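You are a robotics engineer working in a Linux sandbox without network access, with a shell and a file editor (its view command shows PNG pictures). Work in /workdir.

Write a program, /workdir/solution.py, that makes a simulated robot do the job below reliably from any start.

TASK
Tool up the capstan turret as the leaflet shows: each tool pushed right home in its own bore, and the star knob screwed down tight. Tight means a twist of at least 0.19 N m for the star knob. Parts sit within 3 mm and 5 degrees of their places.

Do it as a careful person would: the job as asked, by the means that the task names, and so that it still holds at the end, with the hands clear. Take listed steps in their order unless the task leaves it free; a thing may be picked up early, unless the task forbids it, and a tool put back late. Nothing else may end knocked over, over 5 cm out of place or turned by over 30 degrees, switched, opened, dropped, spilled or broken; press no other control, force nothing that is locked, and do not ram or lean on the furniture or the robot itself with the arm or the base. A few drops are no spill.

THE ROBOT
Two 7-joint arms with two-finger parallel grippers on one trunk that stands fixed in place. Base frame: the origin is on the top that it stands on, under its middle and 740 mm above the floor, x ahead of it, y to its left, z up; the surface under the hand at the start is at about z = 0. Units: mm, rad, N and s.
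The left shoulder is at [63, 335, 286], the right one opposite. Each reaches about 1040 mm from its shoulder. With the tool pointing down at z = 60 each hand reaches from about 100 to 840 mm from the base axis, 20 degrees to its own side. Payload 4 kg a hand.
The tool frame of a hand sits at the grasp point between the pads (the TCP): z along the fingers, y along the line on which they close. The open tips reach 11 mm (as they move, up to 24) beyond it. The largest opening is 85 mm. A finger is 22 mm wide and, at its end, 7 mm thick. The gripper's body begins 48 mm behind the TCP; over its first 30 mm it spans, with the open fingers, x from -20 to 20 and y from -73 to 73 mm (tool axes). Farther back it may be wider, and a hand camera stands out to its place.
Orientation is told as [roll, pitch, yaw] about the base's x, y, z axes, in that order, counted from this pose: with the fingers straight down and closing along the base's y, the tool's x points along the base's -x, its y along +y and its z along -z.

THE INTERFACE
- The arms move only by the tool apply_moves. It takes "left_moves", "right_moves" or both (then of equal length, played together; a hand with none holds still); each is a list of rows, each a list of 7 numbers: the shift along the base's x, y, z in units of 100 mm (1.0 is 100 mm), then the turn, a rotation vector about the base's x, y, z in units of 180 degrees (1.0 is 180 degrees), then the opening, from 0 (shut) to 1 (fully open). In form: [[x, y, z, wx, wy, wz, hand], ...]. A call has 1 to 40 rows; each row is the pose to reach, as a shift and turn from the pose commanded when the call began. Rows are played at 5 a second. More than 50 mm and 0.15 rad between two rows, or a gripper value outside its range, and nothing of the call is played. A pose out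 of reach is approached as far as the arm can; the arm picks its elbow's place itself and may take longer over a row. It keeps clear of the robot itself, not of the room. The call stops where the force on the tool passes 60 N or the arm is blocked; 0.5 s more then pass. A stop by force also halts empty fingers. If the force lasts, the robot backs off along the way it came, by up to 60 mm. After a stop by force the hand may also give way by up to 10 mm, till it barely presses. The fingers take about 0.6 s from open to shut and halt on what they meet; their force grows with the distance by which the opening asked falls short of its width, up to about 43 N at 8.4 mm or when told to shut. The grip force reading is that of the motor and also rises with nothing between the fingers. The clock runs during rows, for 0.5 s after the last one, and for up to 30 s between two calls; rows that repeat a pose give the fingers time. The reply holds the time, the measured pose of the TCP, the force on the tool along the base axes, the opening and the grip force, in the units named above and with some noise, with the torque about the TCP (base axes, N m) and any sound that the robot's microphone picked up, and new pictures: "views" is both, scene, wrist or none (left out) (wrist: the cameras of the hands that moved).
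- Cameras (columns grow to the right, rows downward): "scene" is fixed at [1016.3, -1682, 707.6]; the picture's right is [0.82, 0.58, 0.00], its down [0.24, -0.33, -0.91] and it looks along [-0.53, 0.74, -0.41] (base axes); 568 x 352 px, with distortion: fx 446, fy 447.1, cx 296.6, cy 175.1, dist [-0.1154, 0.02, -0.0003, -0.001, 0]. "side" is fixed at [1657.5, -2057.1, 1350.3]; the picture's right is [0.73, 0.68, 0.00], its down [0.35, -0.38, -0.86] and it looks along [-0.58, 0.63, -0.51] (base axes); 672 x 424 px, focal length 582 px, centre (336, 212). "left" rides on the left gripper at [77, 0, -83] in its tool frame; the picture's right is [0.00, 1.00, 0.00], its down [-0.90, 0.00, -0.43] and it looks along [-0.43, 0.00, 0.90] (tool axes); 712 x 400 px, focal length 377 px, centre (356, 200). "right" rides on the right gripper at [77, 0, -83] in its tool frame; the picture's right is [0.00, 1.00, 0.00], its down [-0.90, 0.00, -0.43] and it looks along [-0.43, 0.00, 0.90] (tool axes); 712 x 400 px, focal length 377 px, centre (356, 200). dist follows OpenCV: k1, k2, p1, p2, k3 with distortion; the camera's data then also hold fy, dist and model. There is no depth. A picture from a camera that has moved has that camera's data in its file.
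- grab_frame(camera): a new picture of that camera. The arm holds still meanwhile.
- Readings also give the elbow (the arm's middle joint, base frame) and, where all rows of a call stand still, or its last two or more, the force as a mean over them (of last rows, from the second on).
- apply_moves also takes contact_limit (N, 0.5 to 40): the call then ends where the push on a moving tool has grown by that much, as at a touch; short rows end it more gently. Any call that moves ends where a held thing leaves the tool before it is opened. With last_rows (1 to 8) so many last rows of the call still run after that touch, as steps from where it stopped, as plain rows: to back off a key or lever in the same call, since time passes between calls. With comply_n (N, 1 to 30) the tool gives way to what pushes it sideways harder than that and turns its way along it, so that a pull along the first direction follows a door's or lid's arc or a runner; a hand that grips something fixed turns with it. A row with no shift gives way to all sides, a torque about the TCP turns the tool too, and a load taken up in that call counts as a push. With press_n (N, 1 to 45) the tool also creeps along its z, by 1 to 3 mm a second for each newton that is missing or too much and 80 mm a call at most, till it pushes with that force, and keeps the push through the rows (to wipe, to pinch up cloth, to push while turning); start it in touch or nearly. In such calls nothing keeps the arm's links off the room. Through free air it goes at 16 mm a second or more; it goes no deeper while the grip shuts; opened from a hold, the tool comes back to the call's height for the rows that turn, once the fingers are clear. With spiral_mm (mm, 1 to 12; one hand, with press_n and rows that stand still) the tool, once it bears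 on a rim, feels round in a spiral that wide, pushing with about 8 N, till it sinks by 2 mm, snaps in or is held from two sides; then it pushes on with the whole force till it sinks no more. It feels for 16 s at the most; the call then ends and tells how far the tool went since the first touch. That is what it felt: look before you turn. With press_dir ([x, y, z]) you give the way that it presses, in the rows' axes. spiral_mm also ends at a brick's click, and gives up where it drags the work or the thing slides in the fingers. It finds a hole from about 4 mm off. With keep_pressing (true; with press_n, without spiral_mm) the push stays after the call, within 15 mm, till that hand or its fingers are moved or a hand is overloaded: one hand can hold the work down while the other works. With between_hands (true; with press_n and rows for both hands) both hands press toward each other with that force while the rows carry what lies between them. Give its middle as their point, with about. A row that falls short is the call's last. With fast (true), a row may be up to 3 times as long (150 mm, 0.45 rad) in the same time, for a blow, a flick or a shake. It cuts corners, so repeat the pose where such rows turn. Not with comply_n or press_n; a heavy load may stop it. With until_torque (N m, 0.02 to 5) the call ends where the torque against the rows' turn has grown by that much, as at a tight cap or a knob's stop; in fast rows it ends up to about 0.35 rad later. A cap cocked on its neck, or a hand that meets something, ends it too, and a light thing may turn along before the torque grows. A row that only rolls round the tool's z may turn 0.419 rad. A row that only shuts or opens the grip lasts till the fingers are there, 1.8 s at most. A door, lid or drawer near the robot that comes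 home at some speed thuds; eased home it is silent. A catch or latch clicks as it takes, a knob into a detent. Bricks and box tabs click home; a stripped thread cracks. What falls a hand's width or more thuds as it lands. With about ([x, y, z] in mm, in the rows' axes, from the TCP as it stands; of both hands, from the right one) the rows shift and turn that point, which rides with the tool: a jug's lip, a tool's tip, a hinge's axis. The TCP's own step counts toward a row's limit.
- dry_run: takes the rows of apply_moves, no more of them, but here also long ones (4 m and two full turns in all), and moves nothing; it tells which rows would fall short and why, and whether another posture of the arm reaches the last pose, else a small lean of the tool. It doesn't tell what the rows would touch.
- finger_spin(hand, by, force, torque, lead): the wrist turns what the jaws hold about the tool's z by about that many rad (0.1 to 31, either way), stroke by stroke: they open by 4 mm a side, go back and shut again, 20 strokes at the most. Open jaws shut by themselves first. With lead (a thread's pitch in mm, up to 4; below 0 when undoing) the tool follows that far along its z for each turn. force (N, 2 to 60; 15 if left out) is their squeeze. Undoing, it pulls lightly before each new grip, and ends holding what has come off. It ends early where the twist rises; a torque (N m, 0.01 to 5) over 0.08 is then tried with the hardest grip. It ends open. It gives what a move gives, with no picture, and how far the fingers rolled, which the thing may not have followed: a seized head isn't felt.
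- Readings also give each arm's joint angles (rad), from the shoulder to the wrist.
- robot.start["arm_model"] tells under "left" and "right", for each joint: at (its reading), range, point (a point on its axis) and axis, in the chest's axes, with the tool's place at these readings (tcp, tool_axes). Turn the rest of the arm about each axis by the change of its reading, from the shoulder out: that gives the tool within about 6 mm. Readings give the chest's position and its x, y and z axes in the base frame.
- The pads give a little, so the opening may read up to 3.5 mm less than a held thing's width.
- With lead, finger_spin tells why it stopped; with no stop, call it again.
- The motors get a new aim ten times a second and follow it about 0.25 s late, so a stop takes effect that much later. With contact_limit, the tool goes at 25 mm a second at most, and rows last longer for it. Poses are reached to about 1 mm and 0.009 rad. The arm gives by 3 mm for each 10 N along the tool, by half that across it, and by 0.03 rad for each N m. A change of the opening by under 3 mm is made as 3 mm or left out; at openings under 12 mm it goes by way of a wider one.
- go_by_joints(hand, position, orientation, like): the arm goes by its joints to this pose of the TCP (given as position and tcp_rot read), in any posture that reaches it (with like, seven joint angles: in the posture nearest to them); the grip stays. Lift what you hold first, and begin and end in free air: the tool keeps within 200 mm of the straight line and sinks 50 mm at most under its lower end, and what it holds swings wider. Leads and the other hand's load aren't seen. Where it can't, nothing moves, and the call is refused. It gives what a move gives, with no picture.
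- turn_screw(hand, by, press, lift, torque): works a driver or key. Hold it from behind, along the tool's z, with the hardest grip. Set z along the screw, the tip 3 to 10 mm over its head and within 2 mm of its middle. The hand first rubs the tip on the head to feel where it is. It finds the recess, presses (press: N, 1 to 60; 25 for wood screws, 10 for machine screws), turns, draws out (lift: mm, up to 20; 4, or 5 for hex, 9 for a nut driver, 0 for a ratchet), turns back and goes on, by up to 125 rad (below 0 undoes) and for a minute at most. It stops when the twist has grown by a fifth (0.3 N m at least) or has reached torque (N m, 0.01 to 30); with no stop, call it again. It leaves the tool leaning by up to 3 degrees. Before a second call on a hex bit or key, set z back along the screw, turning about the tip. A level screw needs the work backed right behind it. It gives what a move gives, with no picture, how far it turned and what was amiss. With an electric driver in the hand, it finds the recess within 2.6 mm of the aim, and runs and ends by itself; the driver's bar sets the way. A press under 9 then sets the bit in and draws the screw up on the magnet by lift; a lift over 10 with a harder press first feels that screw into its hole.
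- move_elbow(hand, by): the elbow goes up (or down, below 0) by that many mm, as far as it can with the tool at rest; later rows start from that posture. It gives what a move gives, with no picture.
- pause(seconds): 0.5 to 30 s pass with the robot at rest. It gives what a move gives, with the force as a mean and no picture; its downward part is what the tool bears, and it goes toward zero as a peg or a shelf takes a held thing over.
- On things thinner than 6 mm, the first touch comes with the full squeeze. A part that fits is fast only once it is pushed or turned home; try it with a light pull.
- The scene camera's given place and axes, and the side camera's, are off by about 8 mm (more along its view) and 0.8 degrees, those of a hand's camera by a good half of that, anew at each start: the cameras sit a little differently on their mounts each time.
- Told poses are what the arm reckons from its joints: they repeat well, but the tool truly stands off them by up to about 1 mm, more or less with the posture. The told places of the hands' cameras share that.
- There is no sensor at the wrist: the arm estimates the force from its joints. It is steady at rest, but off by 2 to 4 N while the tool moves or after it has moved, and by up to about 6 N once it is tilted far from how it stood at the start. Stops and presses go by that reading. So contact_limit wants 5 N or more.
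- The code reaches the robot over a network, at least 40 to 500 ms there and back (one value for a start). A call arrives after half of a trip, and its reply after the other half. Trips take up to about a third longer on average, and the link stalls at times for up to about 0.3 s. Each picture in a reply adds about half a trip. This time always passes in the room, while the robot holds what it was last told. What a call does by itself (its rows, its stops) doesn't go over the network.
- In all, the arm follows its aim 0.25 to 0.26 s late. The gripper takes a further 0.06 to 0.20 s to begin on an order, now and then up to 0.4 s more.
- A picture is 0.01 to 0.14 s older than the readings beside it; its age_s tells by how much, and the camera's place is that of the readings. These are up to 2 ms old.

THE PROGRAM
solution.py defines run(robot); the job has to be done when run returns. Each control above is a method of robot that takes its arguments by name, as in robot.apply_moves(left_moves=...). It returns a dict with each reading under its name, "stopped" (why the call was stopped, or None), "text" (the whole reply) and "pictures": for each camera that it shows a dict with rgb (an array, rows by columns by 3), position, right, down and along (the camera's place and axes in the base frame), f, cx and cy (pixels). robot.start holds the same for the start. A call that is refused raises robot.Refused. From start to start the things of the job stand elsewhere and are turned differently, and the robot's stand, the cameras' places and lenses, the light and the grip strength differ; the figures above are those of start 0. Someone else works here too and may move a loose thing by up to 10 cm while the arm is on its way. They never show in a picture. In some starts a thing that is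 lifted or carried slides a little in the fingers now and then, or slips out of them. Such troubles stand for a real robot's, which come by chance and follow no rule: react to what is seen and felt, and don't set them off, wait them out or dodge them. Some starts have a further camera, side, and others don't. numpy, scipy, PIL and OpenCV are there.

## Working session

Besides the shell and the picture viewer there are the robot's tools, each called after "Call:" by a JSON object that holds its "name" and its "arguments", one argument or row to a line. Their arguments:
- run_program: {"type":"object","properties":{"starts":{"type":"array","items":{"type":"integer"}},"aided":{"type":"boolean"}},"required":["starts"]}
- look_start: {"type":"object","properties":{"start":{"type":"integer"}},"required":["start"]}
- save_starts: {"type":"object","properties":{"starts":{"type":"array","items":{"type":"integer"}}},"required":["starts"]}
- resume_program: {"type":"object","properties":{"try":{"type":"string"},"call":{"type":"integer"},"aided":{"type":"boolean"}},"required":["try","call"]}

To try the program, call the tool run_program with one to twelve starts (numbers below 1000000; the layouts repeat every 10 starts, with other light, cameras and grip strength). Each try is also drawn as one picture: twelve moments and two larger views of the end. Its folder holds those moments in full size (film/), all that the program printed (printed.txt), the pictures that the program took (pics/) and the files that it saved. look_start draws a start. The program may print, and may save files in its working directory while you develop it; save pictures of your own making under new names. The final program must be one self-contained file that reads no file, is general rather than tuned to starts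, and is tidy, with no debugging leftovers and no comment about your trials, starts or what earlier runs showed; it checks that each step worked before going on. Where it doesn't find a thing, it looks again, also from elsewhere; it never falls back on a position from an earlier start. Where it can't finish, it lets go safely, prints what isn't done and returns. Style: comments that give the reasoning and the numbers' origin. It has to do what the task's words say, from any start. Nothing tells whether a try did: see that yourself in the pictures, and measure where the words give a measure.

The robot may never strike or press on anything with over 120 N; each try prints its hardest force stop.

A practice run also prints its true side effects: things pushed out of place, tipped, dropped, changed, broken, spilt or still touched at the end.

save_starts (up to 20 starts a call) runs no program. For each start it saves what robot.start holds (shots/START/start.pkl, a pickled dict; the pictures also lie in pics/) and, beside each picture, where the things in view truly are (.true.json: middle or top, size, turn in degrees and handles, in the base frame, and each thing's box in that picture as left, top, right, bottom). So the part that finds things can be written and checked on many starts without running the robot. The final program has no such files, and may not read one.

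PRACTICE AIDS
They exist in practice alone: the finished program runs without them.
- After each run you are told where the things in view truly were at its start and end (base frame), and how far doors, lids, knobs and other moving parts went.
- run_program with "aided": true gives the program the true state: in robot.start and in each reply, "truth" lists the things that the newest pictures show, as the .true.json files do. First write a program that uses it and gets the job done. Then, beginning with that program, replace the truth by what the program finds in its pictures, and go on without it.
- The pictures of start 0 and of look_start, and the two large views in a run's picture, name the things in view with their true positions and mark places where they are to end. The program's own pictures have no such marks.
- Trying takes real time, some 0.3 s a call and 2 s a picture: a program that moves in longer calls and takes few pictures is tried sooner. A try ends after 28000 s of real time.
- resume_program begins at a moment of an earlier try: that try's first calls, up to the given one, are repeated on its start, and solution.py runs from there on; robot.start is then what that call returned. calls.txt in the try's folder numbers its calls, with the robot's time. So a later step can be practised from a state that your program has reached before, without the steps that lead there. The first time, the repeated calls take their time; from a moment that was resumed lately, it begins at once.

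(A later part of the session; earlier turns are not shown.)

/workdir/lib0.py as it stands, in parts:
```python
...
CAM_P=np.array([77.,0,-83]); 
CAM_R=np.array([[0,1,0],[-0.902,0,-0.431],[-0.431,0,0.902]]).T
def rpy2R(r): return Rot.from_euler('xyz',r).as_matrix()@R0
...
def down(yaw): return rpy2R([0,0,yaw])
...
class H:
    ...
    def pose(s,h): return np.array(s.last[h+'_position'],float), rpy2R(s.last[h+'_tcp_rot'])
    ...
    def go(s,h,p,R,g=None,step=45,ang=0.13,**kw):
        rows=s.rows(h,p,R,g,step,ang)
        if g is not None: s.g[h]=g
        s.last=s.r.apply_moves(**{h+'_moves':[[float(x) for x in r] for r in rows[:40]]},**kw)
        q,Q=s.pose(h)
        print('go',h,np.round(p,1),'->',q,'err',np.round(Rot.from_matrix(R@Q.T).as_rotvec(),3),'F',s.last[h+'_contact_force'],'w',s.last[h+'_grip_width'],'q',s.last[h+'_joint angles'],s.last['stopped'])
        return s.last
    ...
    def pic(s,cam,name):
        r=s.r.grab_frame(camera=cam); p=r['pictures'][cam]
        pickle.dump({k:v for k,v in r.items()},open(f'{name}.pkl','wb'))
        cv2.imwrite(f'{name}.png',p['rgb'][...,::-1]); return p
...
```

Call:
{"name": "run_program", "arguments": {
  "starts": [0],
  "aided": true
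}}

```text
start 0: the program ran to its end; ended at 15 s after 15 calls; force stops 0; side effects: none; picture: runs/002_start0/film.png
truly, at the start (base frame, mm): capstan turret middle [222.0, -639.0, 49.0], turned 81.0 degrees; stock stop middle [416.0, -785.0, 13.0], turned -76.0 degrees; countersink middle [346.0, -641.0, 14.0], turned -60.0 degrees; drill chuck middle [58.0, -878.0, 17.0], turned -89.0 degrees; tap holder middle [207.0, -268.0, 27.0], turned -15.0 degrees; knurling head middle [103.0, -1087.0, 19.0], turned -82.0 degrees; die holder middle [389.0, -444.0, 33.0], turned 93.0 degrees; star knob middle [392.0, -335.0, 25.0], turned 120.0 degrees; turret parts board middle [250.0, -979.0, 8.0], turned 83.0 degrees; brown postal box left front ear middle [358.0, 70.0, 2.0], turned to 0.0 degrees (shut 90.0, open 0.0); turret leaflet middle [-66.0, -661.0, 133.0], turned 94.0 degrees; brown postal box inner wall middle [402.0, 170.0, 2.0], turned to 0.0 degrees (shut 90.0, open 0.0); brown postal box front wall middle [357.0, 170.0, 2.0], turned to -0.0 degrees (shut 90.0, open 0.0); brown postal box left side middle [267.0, 69.0, 2.0], turned to 0.0 degrees (shut 90.0, open 0.0); brown postal box middle [267.0, 170.0, 2.0], turned 90.0 degrees; brown postal box right front ear middle [358.0, 270.0, 2.0], turned to 0.0 degrees (shut 90.0, open 0.0)
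truly, at the end (base frame, mm): capstan turret middle [222.0, -639.0, 49.0], turned 81.0 degrees; stock stop middle [416.0, -785.0, 13.0], turned -76.0 degrees; countersink middle [346.0, -641.0, 14.0], turned -60.0 degrees; drill chuck middle [58.0, -878.0, 17.0], turned -89.0 degrees; tap holder middle [207.0, -268.0, 27.0], turned -15.0 degrees; knurling head middle [103.0, -1087.0, 19.0], turned -82.0 degrees; die holder middle [389.0, -444.0, 33.0], turned 93.0 degrees; star knob middle [392.0, -335.0, 25.0], turned 120.0 degrees; turret leaflet middle [-66.0, -661.0, 133.0], turned 94.0 degrees; brown postal box left front ear middle [358.0, 70.0, 2.0], turned to 0.0 degrees (shut 90.0, open 0.0); brown postal box inner wall middle [402.0, 170.0, 2.0], turned to 0.0 degrees (shut 90.0, open 0.0); brown postal box front wall middle [357.0, 170.0, 2.0], turned to -0.0 degrees (shut 90.0, open 0.0); brown postal box left side middle [267.0, 69.0, 2.0], turned to 0.0 degrees (shut 90.0, open 0.0); turret parts board middle [281.0, -369.0, 8.0], turned 85.0 degrees; brown postal box middle [267.0, 170.0, 2.0], turned 90.0 degrees; brown postal box right front ear middle [358.0, 270.0, 2.0], turned to 0.0 degrees (shut 90.0, open 0.0)
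truly, parts that move: brown postal box left front ear turns from 90 (shut) to 0 (open) degrees: 0 at the start, 0 to 0 on the way, 0 at the end; brown postal box inner wall turns from 90 (shut) to 0 (open) degrees: 0 at the start, 0 to 0 on the way, 0 at the end; brown postal box front wall turns from 90 (shut) to 0 (open) degrees: -0 at the start, -0 to -0 on the way, -0 at the end; brown postal box left side turns from 90 (shut) to 0 (open) degrees: 0 at the start, 0 to 0 on the way, 0 at the end; brown postal box right front ear turns from 90 (shut) to 0 (open) degrees: 0 at the start, 0 to 0 on the way, 0 at the end
['Refused', 'start']
go right [ 222 -650  300] -> [ 221.9 -649.1  299.7] err [0.002 0.002 0.   ] F [0.0, 0.6, -0.1] w 85.3 q [-0.532, 0.143, 0.665, 1.754, -0.093, 1.272, -1.922] None
[ 105.29847892 -649.02164348  277.54659041] [ 0.         -0.57601876 -3.07177948]
right hand would fall short: row 22, 23, 24 (row 22: joint 6, 7 at its end (1 is at the shoulder); short by 3.0 mm and 0.087 rad; another posture of the arm reaches the last pose)
go right [ 105.3 -649.   277.5] -> [ 117.9 -649.7  280.2] err [-0.094  0.    -0.335] F [0.1, 1.5, 1.5] w 85.3 q [-0.471, 1.59, 2.705, 1.916, -0.876, 2.047, -3.06] None
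go right [ -29.7 -788.8  271.9] -> [ 101.6 -662.9  279.4] err [-0.109  0.085 -0.301] F [-0.5, 1.7, 2.6] w 85.3 q [-0.532, 1.606, 2.709, 1.908, -0.911, 2.049, -3.063] None
go right [ -38.8 -659.1  271.9] -> [ -38.9 -658.2  272.2] err [-0.001 -0.001  0.003] F [-1.1, 1.3, 2.5] w 85.3 q [-0.84, 1.648, 2.712, 2.039, -0.977, 1.902, -3.061] None
go right [ -47.8 -529.4  271.9] -> [ -47.8 -530.   271.1] err [ 0.008  0.001 -0.008] F [-0.2, 0.2, 2.4] w 85.3 q [-0.681, 1.485, 2.848, 2.351, -0.682, 1.623, -2.766] None
go right [   5.7 -555.7  176. ] -> [   6.2 -555.2  176.2] err [-0.009 -0.     0.005] F [-1.6, 2.3, 1.7] w 85.3 q [-0.66, 1.689, 2.697, 2.405, -0.777, 1.845, -2.901] None
go right [  19.6 -755.3  176. ] -> [  10.5 -636.   176.9] err [-0.002  0.     0.002] F [-0.8, 2.2, 0.9] w 85.3 q [-0.778, 1.792, 2.66, 2.199, -1.0, 2.047, -3.068] None
```

```bash
cd /workdir; ls -R runs/002_start0 | head -70; cat runs/002_start0/calls.txt | cut -c1-200
```

```text
runs/002_start0:
a0.pkl
a0.png
a1.pkl
a1.png
b0.pkl
b0.png
b1.pkl
b1.png
b2.pkl
b2.png
b3.pkl
b3.png
b4.pkl
b4.png
calls.txt
film
film.png
pics
printed.txt
solution.py

runs/002_start0/film:
00_0s.png
01_0s.png
02_9s.png
03_9s.png
04_9s.png
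05_9s.png
06_14s.png
07_14s.png
08_14s.png
09_14s.png
10_15s.png
11_15s.png

runs/002_start0/pics:
000_left.json
000_left.png
000_right.json
000_right.png
000_scene.json
000_scene.png
000_side.json
000_side.png
002_right.json
002_right.png
006_right.json
006_right.png
008_right.json
008_right.png
010_right.json
010_right.png
012_right.json
012_right.png
015_right.json
015_right.png
017_right.json
017_right.png
1 1.3 s apply_moves
2 1.4 s grab_frame
3 1.5 s dry_run
4 8.7 s apply_moves
5 8.7 s grab_frame
6 9.5 s apply_moves
7 9.6 s grab_frame
8 11.2 s apply_moves
9 11.2 s grab_frame
10 12.4 s apply_moves
11 12.5 s grab_frame
12 13.7 s apply_moves
13 13.8 s grab_frame
14 15.1 s apply_moves
15 15.1 s grab_frame
```

```bash
cd /workdir; cat > mont.py <<'EOF'
import sys,cv2,numpy as np
out,w,sc=sys.argv[1],int(sys.argv[2]),float(sys.argv[3]); fs=sys.argv[4:]
rot=False
if fs[0]=='-r': rot=True; fs=fs[1:]
ims=[]
for f in fs:
    im=cv2.imread(f)
    if rot: im=im[::-1,::-1].copy()
    im=cv2.resize(im,None,fx=sc,fy=sc,interpolation=cv2.INTER_CUBIC if sc>1 else cv2.INTER_AREA)
    cv2.putText(im,f.split('/')[-1][:-4],(3,14),0,.5,(0,0,255),1); ims.append(im)
H=max(i.shape[0] for i in ims);W=max(i.shape[1] for i in ims)
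ims=[cv2.copyMakeBorder(i,0,H-i.shape[0],0,W-i.shape[1],0) for i in ims]
while len(ims)%w: ims.append(ims[0]*0)
cv2.imwrite(out,np.vstack([np.hstack(ims[i:i+w]) for i in range(0,len(ims),w)]))
EOF
python3 mont.py tmp/m.png 2 1.3 -r runs/002_start0/{a1,b0,b1,b2,b3,b4}.png
```

```text
(no output)
```

View /workdir/tmp/m.png

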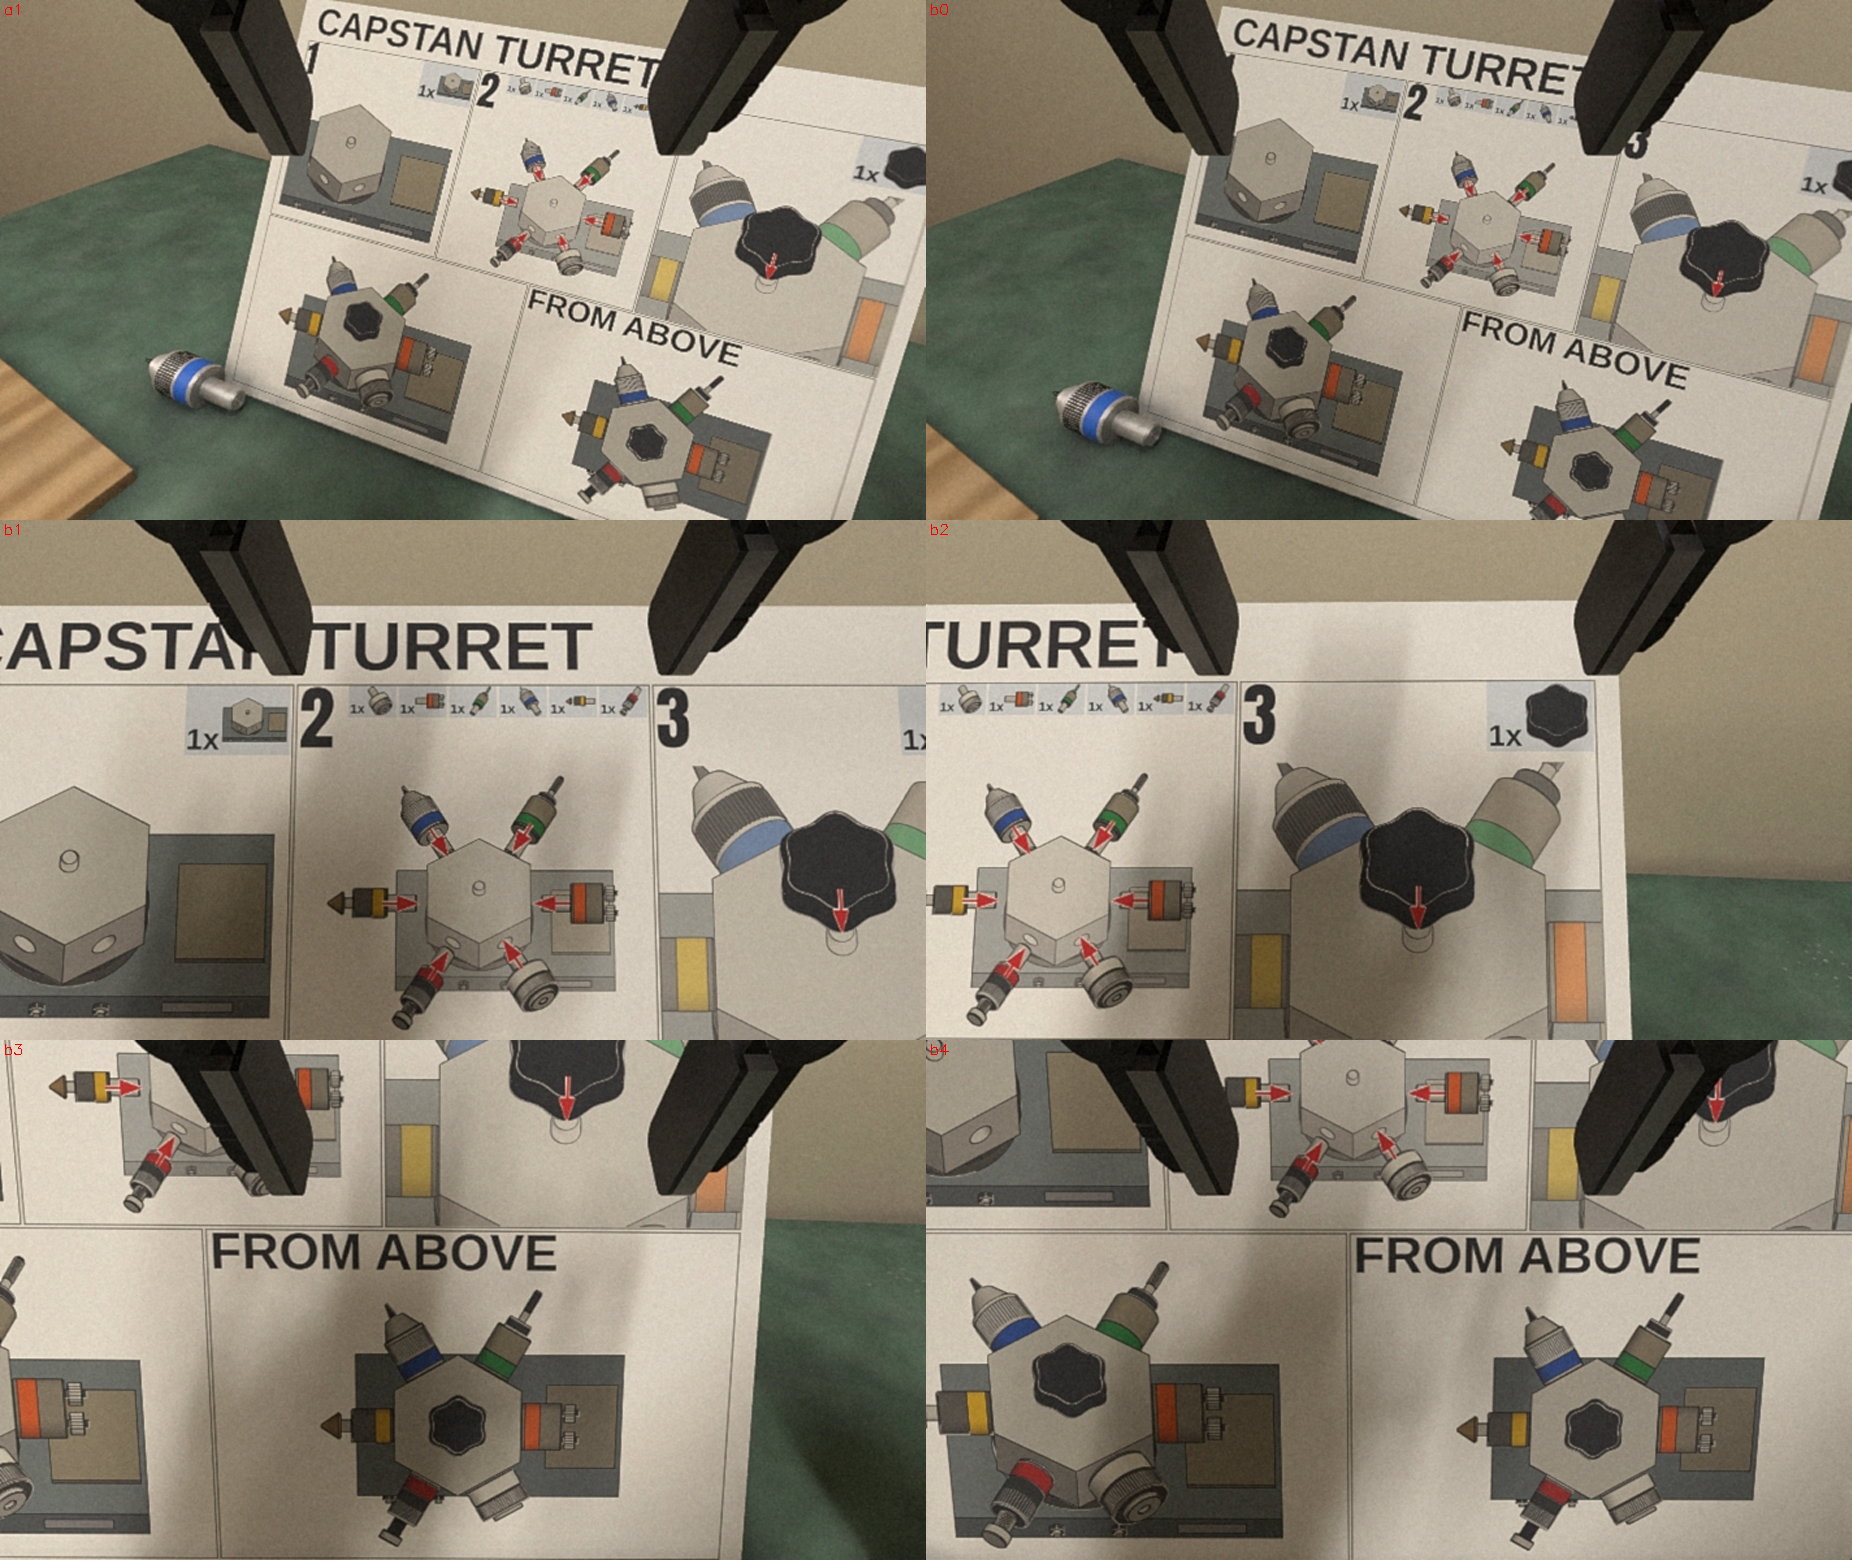

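```bash
cd /workdir; cat > ex2.py <<'EOF'
def run(robot):
    h=H(robot)
    T={t['name']:t for t in robot.start['truth']}
    c=np.array([217,-672,80.])
    h.go('right',[222,-650,300],down(0))
    def over(c,yaw,dist,tilt=0.):
        # camera looks at c; tilt 0: tool vertical
        R=rpy2R([0,tilt,yaw]); a=R@CAM_R[:,2]
        return c-a*dist-R@CAM_P,R
    k=0
    for yaw,dist,tilt in [(0,220,0),(0,170,0.43),(0.8,220,0),(1.57,220,0),(1.57,200,0.43),(1.57,230,-0.5),(0,230,0.),(0,230,-0.5),(-0.8,220,0),(-1.57,220,0),(-1.57,230,-0.5),(-2.3,220,0),(-2.9,220,0),(-2.9,230,-0.5),(-1.5,300,0)]:
        p,R=over(c,yaw,dist,tilt)
        h.go('right',p,R); h.pic('right',f't{k:02d}'); k+=1
    h.go('right',[222,-650,250],down(0))
    for n in ['knurling head','drill chuck','stock stop','countersink','die holder','star knob','tap holder']:
        t=T[n]; c=np.array(t['centre']); y=np.radians(t['yaw'])+np.pi/2; y=(y+np.pi/2)%np.pi-np.pi/2
        for j,(yy,dist,tilt) in enumerate([(y,165,0.43),(y,165,0),(y+(0.9 if y<0 else -0.9),165,0)]):
            if n=='tap holder': dist=170; yy=yy
            p,R=over(c,yy,dist,tilt)
            if j==0: h.go('right',[p[0],p[1],230],R)
            h.go('right',p,R); h.pic('right',f'{n.split()[0]}{j}')
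        q,Q=h.pose('right'); h.go('right',[q[0],q[1],230],Q)
EOF
cat lib0.py ex2.py > solution.py
```

```text
(no output)
```

Call:
{"name": "run_program", "arguments": {
  "starts": [0],
  "aided": true
}}

```text
start 0: the program ran to its end; ended at 107 s after 88 calls; force stops 0; side effects: none; picture: runs/003_start0/film.png
truly, at the start (base frame, mm): capstan turret middle [222.0, -639.0, 49.0], turned 81.0 degrees; stock stop middle [416.0, -785.0, 13.0], turned -76.0 degrees; countersink middle [346.0, -641.0, 14.0], turned -60.0 degrees; drill chuck middle [58.0, -878.0, 17.0], turned -89.0 degrees; tap holder middle [207.0, -268.0, 27.0], turned -15.0 degrees; knurling head middle [103.0, -1087.0, 19.0], turned -82.0 degrees; die holder middle [389.0, -444.0, 33.0], turned 93.0 degrees; star knob middle [392.0, -335.0, 25.0], turned 120.0 degrees; turret parts board middle [250.0, -979.0, 8.0], turned 83.0 degrees; brown postal box left front ear middle [358.0, 70.0, 2.0], turned to 0.0 degrees (shut 90.0, open 0.0); turret leaflet middle [-66.0, -661.0, 133.0], turned 94.0 degrees; brown postal box inner wall middle [402.0, 170.0, 2.0], turned to 0.0 degrees (shut 90.0, open 0.0); brown postal box front wall middle [357.0, 170.0, 2.0], turned to -0.0 degrees (shut 90.0, open 0.0); brown postal box left side middle [267.0, 69.0, 2.0], turned to 0.0 degrees (shut 90.0, open 0.0); brown postal box middle [267.0, 170.0, 2.0], turned 90.0 degrees; brown postal box right front ear middle [358.0, 270.0, 2.0], turned to 0.0 degrees (shut 90.0, open 0.0)
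truly, at the end (base frame, mm): capstan turret middle [222.0, -639.0, 49.0], turned 81.0 degrees; stock stop middle [416.0, -785.0, 13.0], turned -76.0 degrees; countersink middle [346.0, -641.0, 14.0], turned -60.0 degrees; drill chuck middle [58.0, -878.0, 17.0], turned -89.0 degrees; tap holder middle [207.0, -268.0, 27.0], turned -15.0 degrees; knurling head middle [103.0, -1087.0, 19.0], turned -82.0 degrees; die holder middle [389.0, -444.0, 33.0], turned 93.0 degrees; star knob middle [392.0, -335.0, 25.0], turned 120.0 degrees; turret parts board middle [281.0, -369.0, 8.0], turned 85.0 degrees; brown postal box left front ear middle [358.0, 70.0, 2.0], turned to 0.0 degrees (shut 90.0, open 0.0); brown postal box inner wall middle [402.0, 170.0, 2.0], turned to 0.0 degrees (shut 90.0, open 0.0); brown postal box front wall middle [357.0, 170.0, 2.0], turned to -0.0 degrees (shut 90.0, open 0.0); brown postal box left back ear middle [177.0, 70.0, 2.0], turned to 0.0 degrees (shut 90.0, open 0.0); brown postal box left side middle [267.0, 69.0, 2.0], turned to 0.0 degrees (shut 90.0, open 0.0); brown postal box left lid wing middle [88.0, 79.0, 2.0], turned to 0.0 degrees (shut 90.0, open 0.0); brown postal box middle [267.0, 170.0, 2.0], turned 90.0 degrees
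truly, parts that move: brown postal box left front ear turns from 90 (shut) to 0 (open) degrees: 0 at the start, 0 to 0 on the way, 0 at the end; brown postal box inner wall turns from 90 (shut) to 0 (open) degrees: 0 at the start, 0 to 0 on the way, 0 at the end; brown postal box front wall turns from 90 (shut) to 0 (open) degrees: -0 at the start, -0 to -0 on the way, -0 at the end; brown postal box left side turns from 90 (shut) to 0 (open) degrees: 0 at the start, 0 to 0 on the way, 0 at the end; brown postal box right front ear turns from 90 (shut) to 0 (open) degrees: 0 at the start, 0 to 0 on the way, 0 at the end; brown postal box wall top turns from 90 (shut) to 0 (open) degrees: 0 at the start, 0 to 0 on the way, 0 at the end; brown postal box left back ear turns from 90 (shut) to 0 (open) degrees: 0 at the start, 0 to 0 on the way, 0 at the end; brown postal box left lid wing turns from 90 (shut) to 0 (open) degrees: 0 at the start, 0 to 0 on the way, 0 at the end
.7  230.7] err [ 0.    -0.005  0.008] F [-0.8, 1.2, 0.3] w 85.3 q [0.473, 0.915, 1.422, 1.491, -0.539, 1.742, -2.135] None
go right [ 421.7 -442.3   90.4] -> [ 420.5 -442.2   90. ] err [-0.002 -0.004  0.001] F [-0.5, 1.9, 2.1] w 85.3 q [0.45, 1.114, 1.292, 1.662, -0.728, 1.484, -2.086] None
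go right [ 394.9 -443.7   98.8] -> [ 396.2 -443.7   98. ] err [-0.002  0.003  0.   ] F [-0.5, 1.1, -0.1] w 85.3 q [0.534, 0.827, 1.367, 2.138, -0.977, 1.059, -1.723] None
go right [ 392.9 -448.4   98.8] -> [ 392.3 -448.6   98.7] err [ 0.008 -0.002  0.002] F [0.2, 0.5, -0.9] w 85.3 q [0.562, 0.97, 1.532, 2.143, -1.063, 1.222, -2.512] None
go right [ 392.3 -448.6  230. ] -> [ 391.7 -448.1  230.8] err [ 0.     0.003 -0.003] F [-0.7, 0.9, 0.2] w 85.3 q [0.691, 0.798, 1.805, 1.939, -0.773, 1.466, -2.686] None
go right [ 420.4 -318.6  230. ] -> [ 420.8 -319.2  229. ] err [ 0.003 -0.004 -0.008] F [0.0, 0.3, 0.8] w 85.3 q [0.88, 0.819, 1.346, 1.585, -0.428, 1.609, -2.089] None
go right [ 420.4 -318.6   82.4] -> [ 421.3 -317.6   82.5] err [-0.003 -0.003  0.004] F [-0.5, 1.1, 1.6] w 85.3 q [0.819, 1.037, 1.196, 1.747, -0.648, 1.335, -2.04] None
go right [ 397.1 -332.1   90.8] -> [ 396.8 -333.1   91.1] err [-0.003  0.001  0.006] F [1.1, 2.3, 0.3] w 85.3 q [0.808, 0.705, 1.213, 2.197, -0.899, 0.89, -1.646] None
go right [ 397.5 -337.2   90.8] -> [ 397.2 -337.    91.3] err [ 0.004 -0.001  0.001] F [0.0, 0.9, 0.2] w 85.3 q [0.867, 0.853, 1.408, 2.197, -1.012, 1.061, -2.398] None
go right [ 397.2 -337.   230. ] -> [ 396.7 -336.5  229.6] err [ 0.001  0.002 -0.002] F [-0.3, 0.3, -1.0] w 85.3 q [1.075, 0.663, 1.733, 1.983, -0.67, 1.34, -2.641] None
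go right [ 215.5 -236.4  230. ] -> [ 216.1 -237.3  230.5] err [ 0.003 -0.001 -0.004] F [-0.2, -0.9, -1.7] w 85.3 q [2.073, 0.548, 1.742, 2.164, -0.166, 1.311, -2.007] None
go right [ 215.5 -236.4   89.4] -> [ 214.6 -237.3   88.4] err [ 0.006 -0.004  0.001] F [0.9, 0.7, 0.0] w 85.3 q [1.698, 0.778, 1.26, 2.374, -0.527, 0.888, -1.845] None
go right [ 208.  -264.4   97.3] -> [ 212.2 -252.    95.7] err [ 0.152 -0.046  0.002] F [-0.5, 0.5, -0.4] w 85.3 q [0.068, 0.311, -0.691, 2.531, 0.527, 0.572, -3.054] None
go right [ 210.4 -266.5   97.3] -> [ 213.5 -253.    97.2] err [ 0.102 -0.101 -0.782] F [-0.1, 0.3, 0.4] w 85.3 q [0.038, 0.291, -0.668, 2.531, 0.473, 0.559, -3.072] None
go right [ 213.5 -253.   230. ] -> [ 213.6 -252.4  229.4] err [ 0.004  0.003 -0.001] F [-0.8, 0.9, -0.9] w 85.3 q [-0.234, -0.175, -0.698, 2.253, -0.016, 1.127, -2.391] None
```

```bash
cd /workdir; python3 mont.py tmp/m.png 3 0.9 runs/003_start0/t??.png; python3 - <<'EOF'
import cv2,numpy as np
ims=[]
for n in ['knurling','drill','stock','countersink','die','tap','star']:
    r=[]
    for j in range(3):
        im=cv2.imread(f'/workdir/runs/003_start0/{n}{j}.png')[110:290,206:506]
        r.append(cv2.resize(im,None,fx=1.6,fy=1.6,interpolation=cv2.INTER_CUBIC))
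    ims.append(np.hstack(r))
cv2.imwrite('/workdir/tmp/m2.png',np.vstack(ims))
EOF
```

```text
(no output)
```

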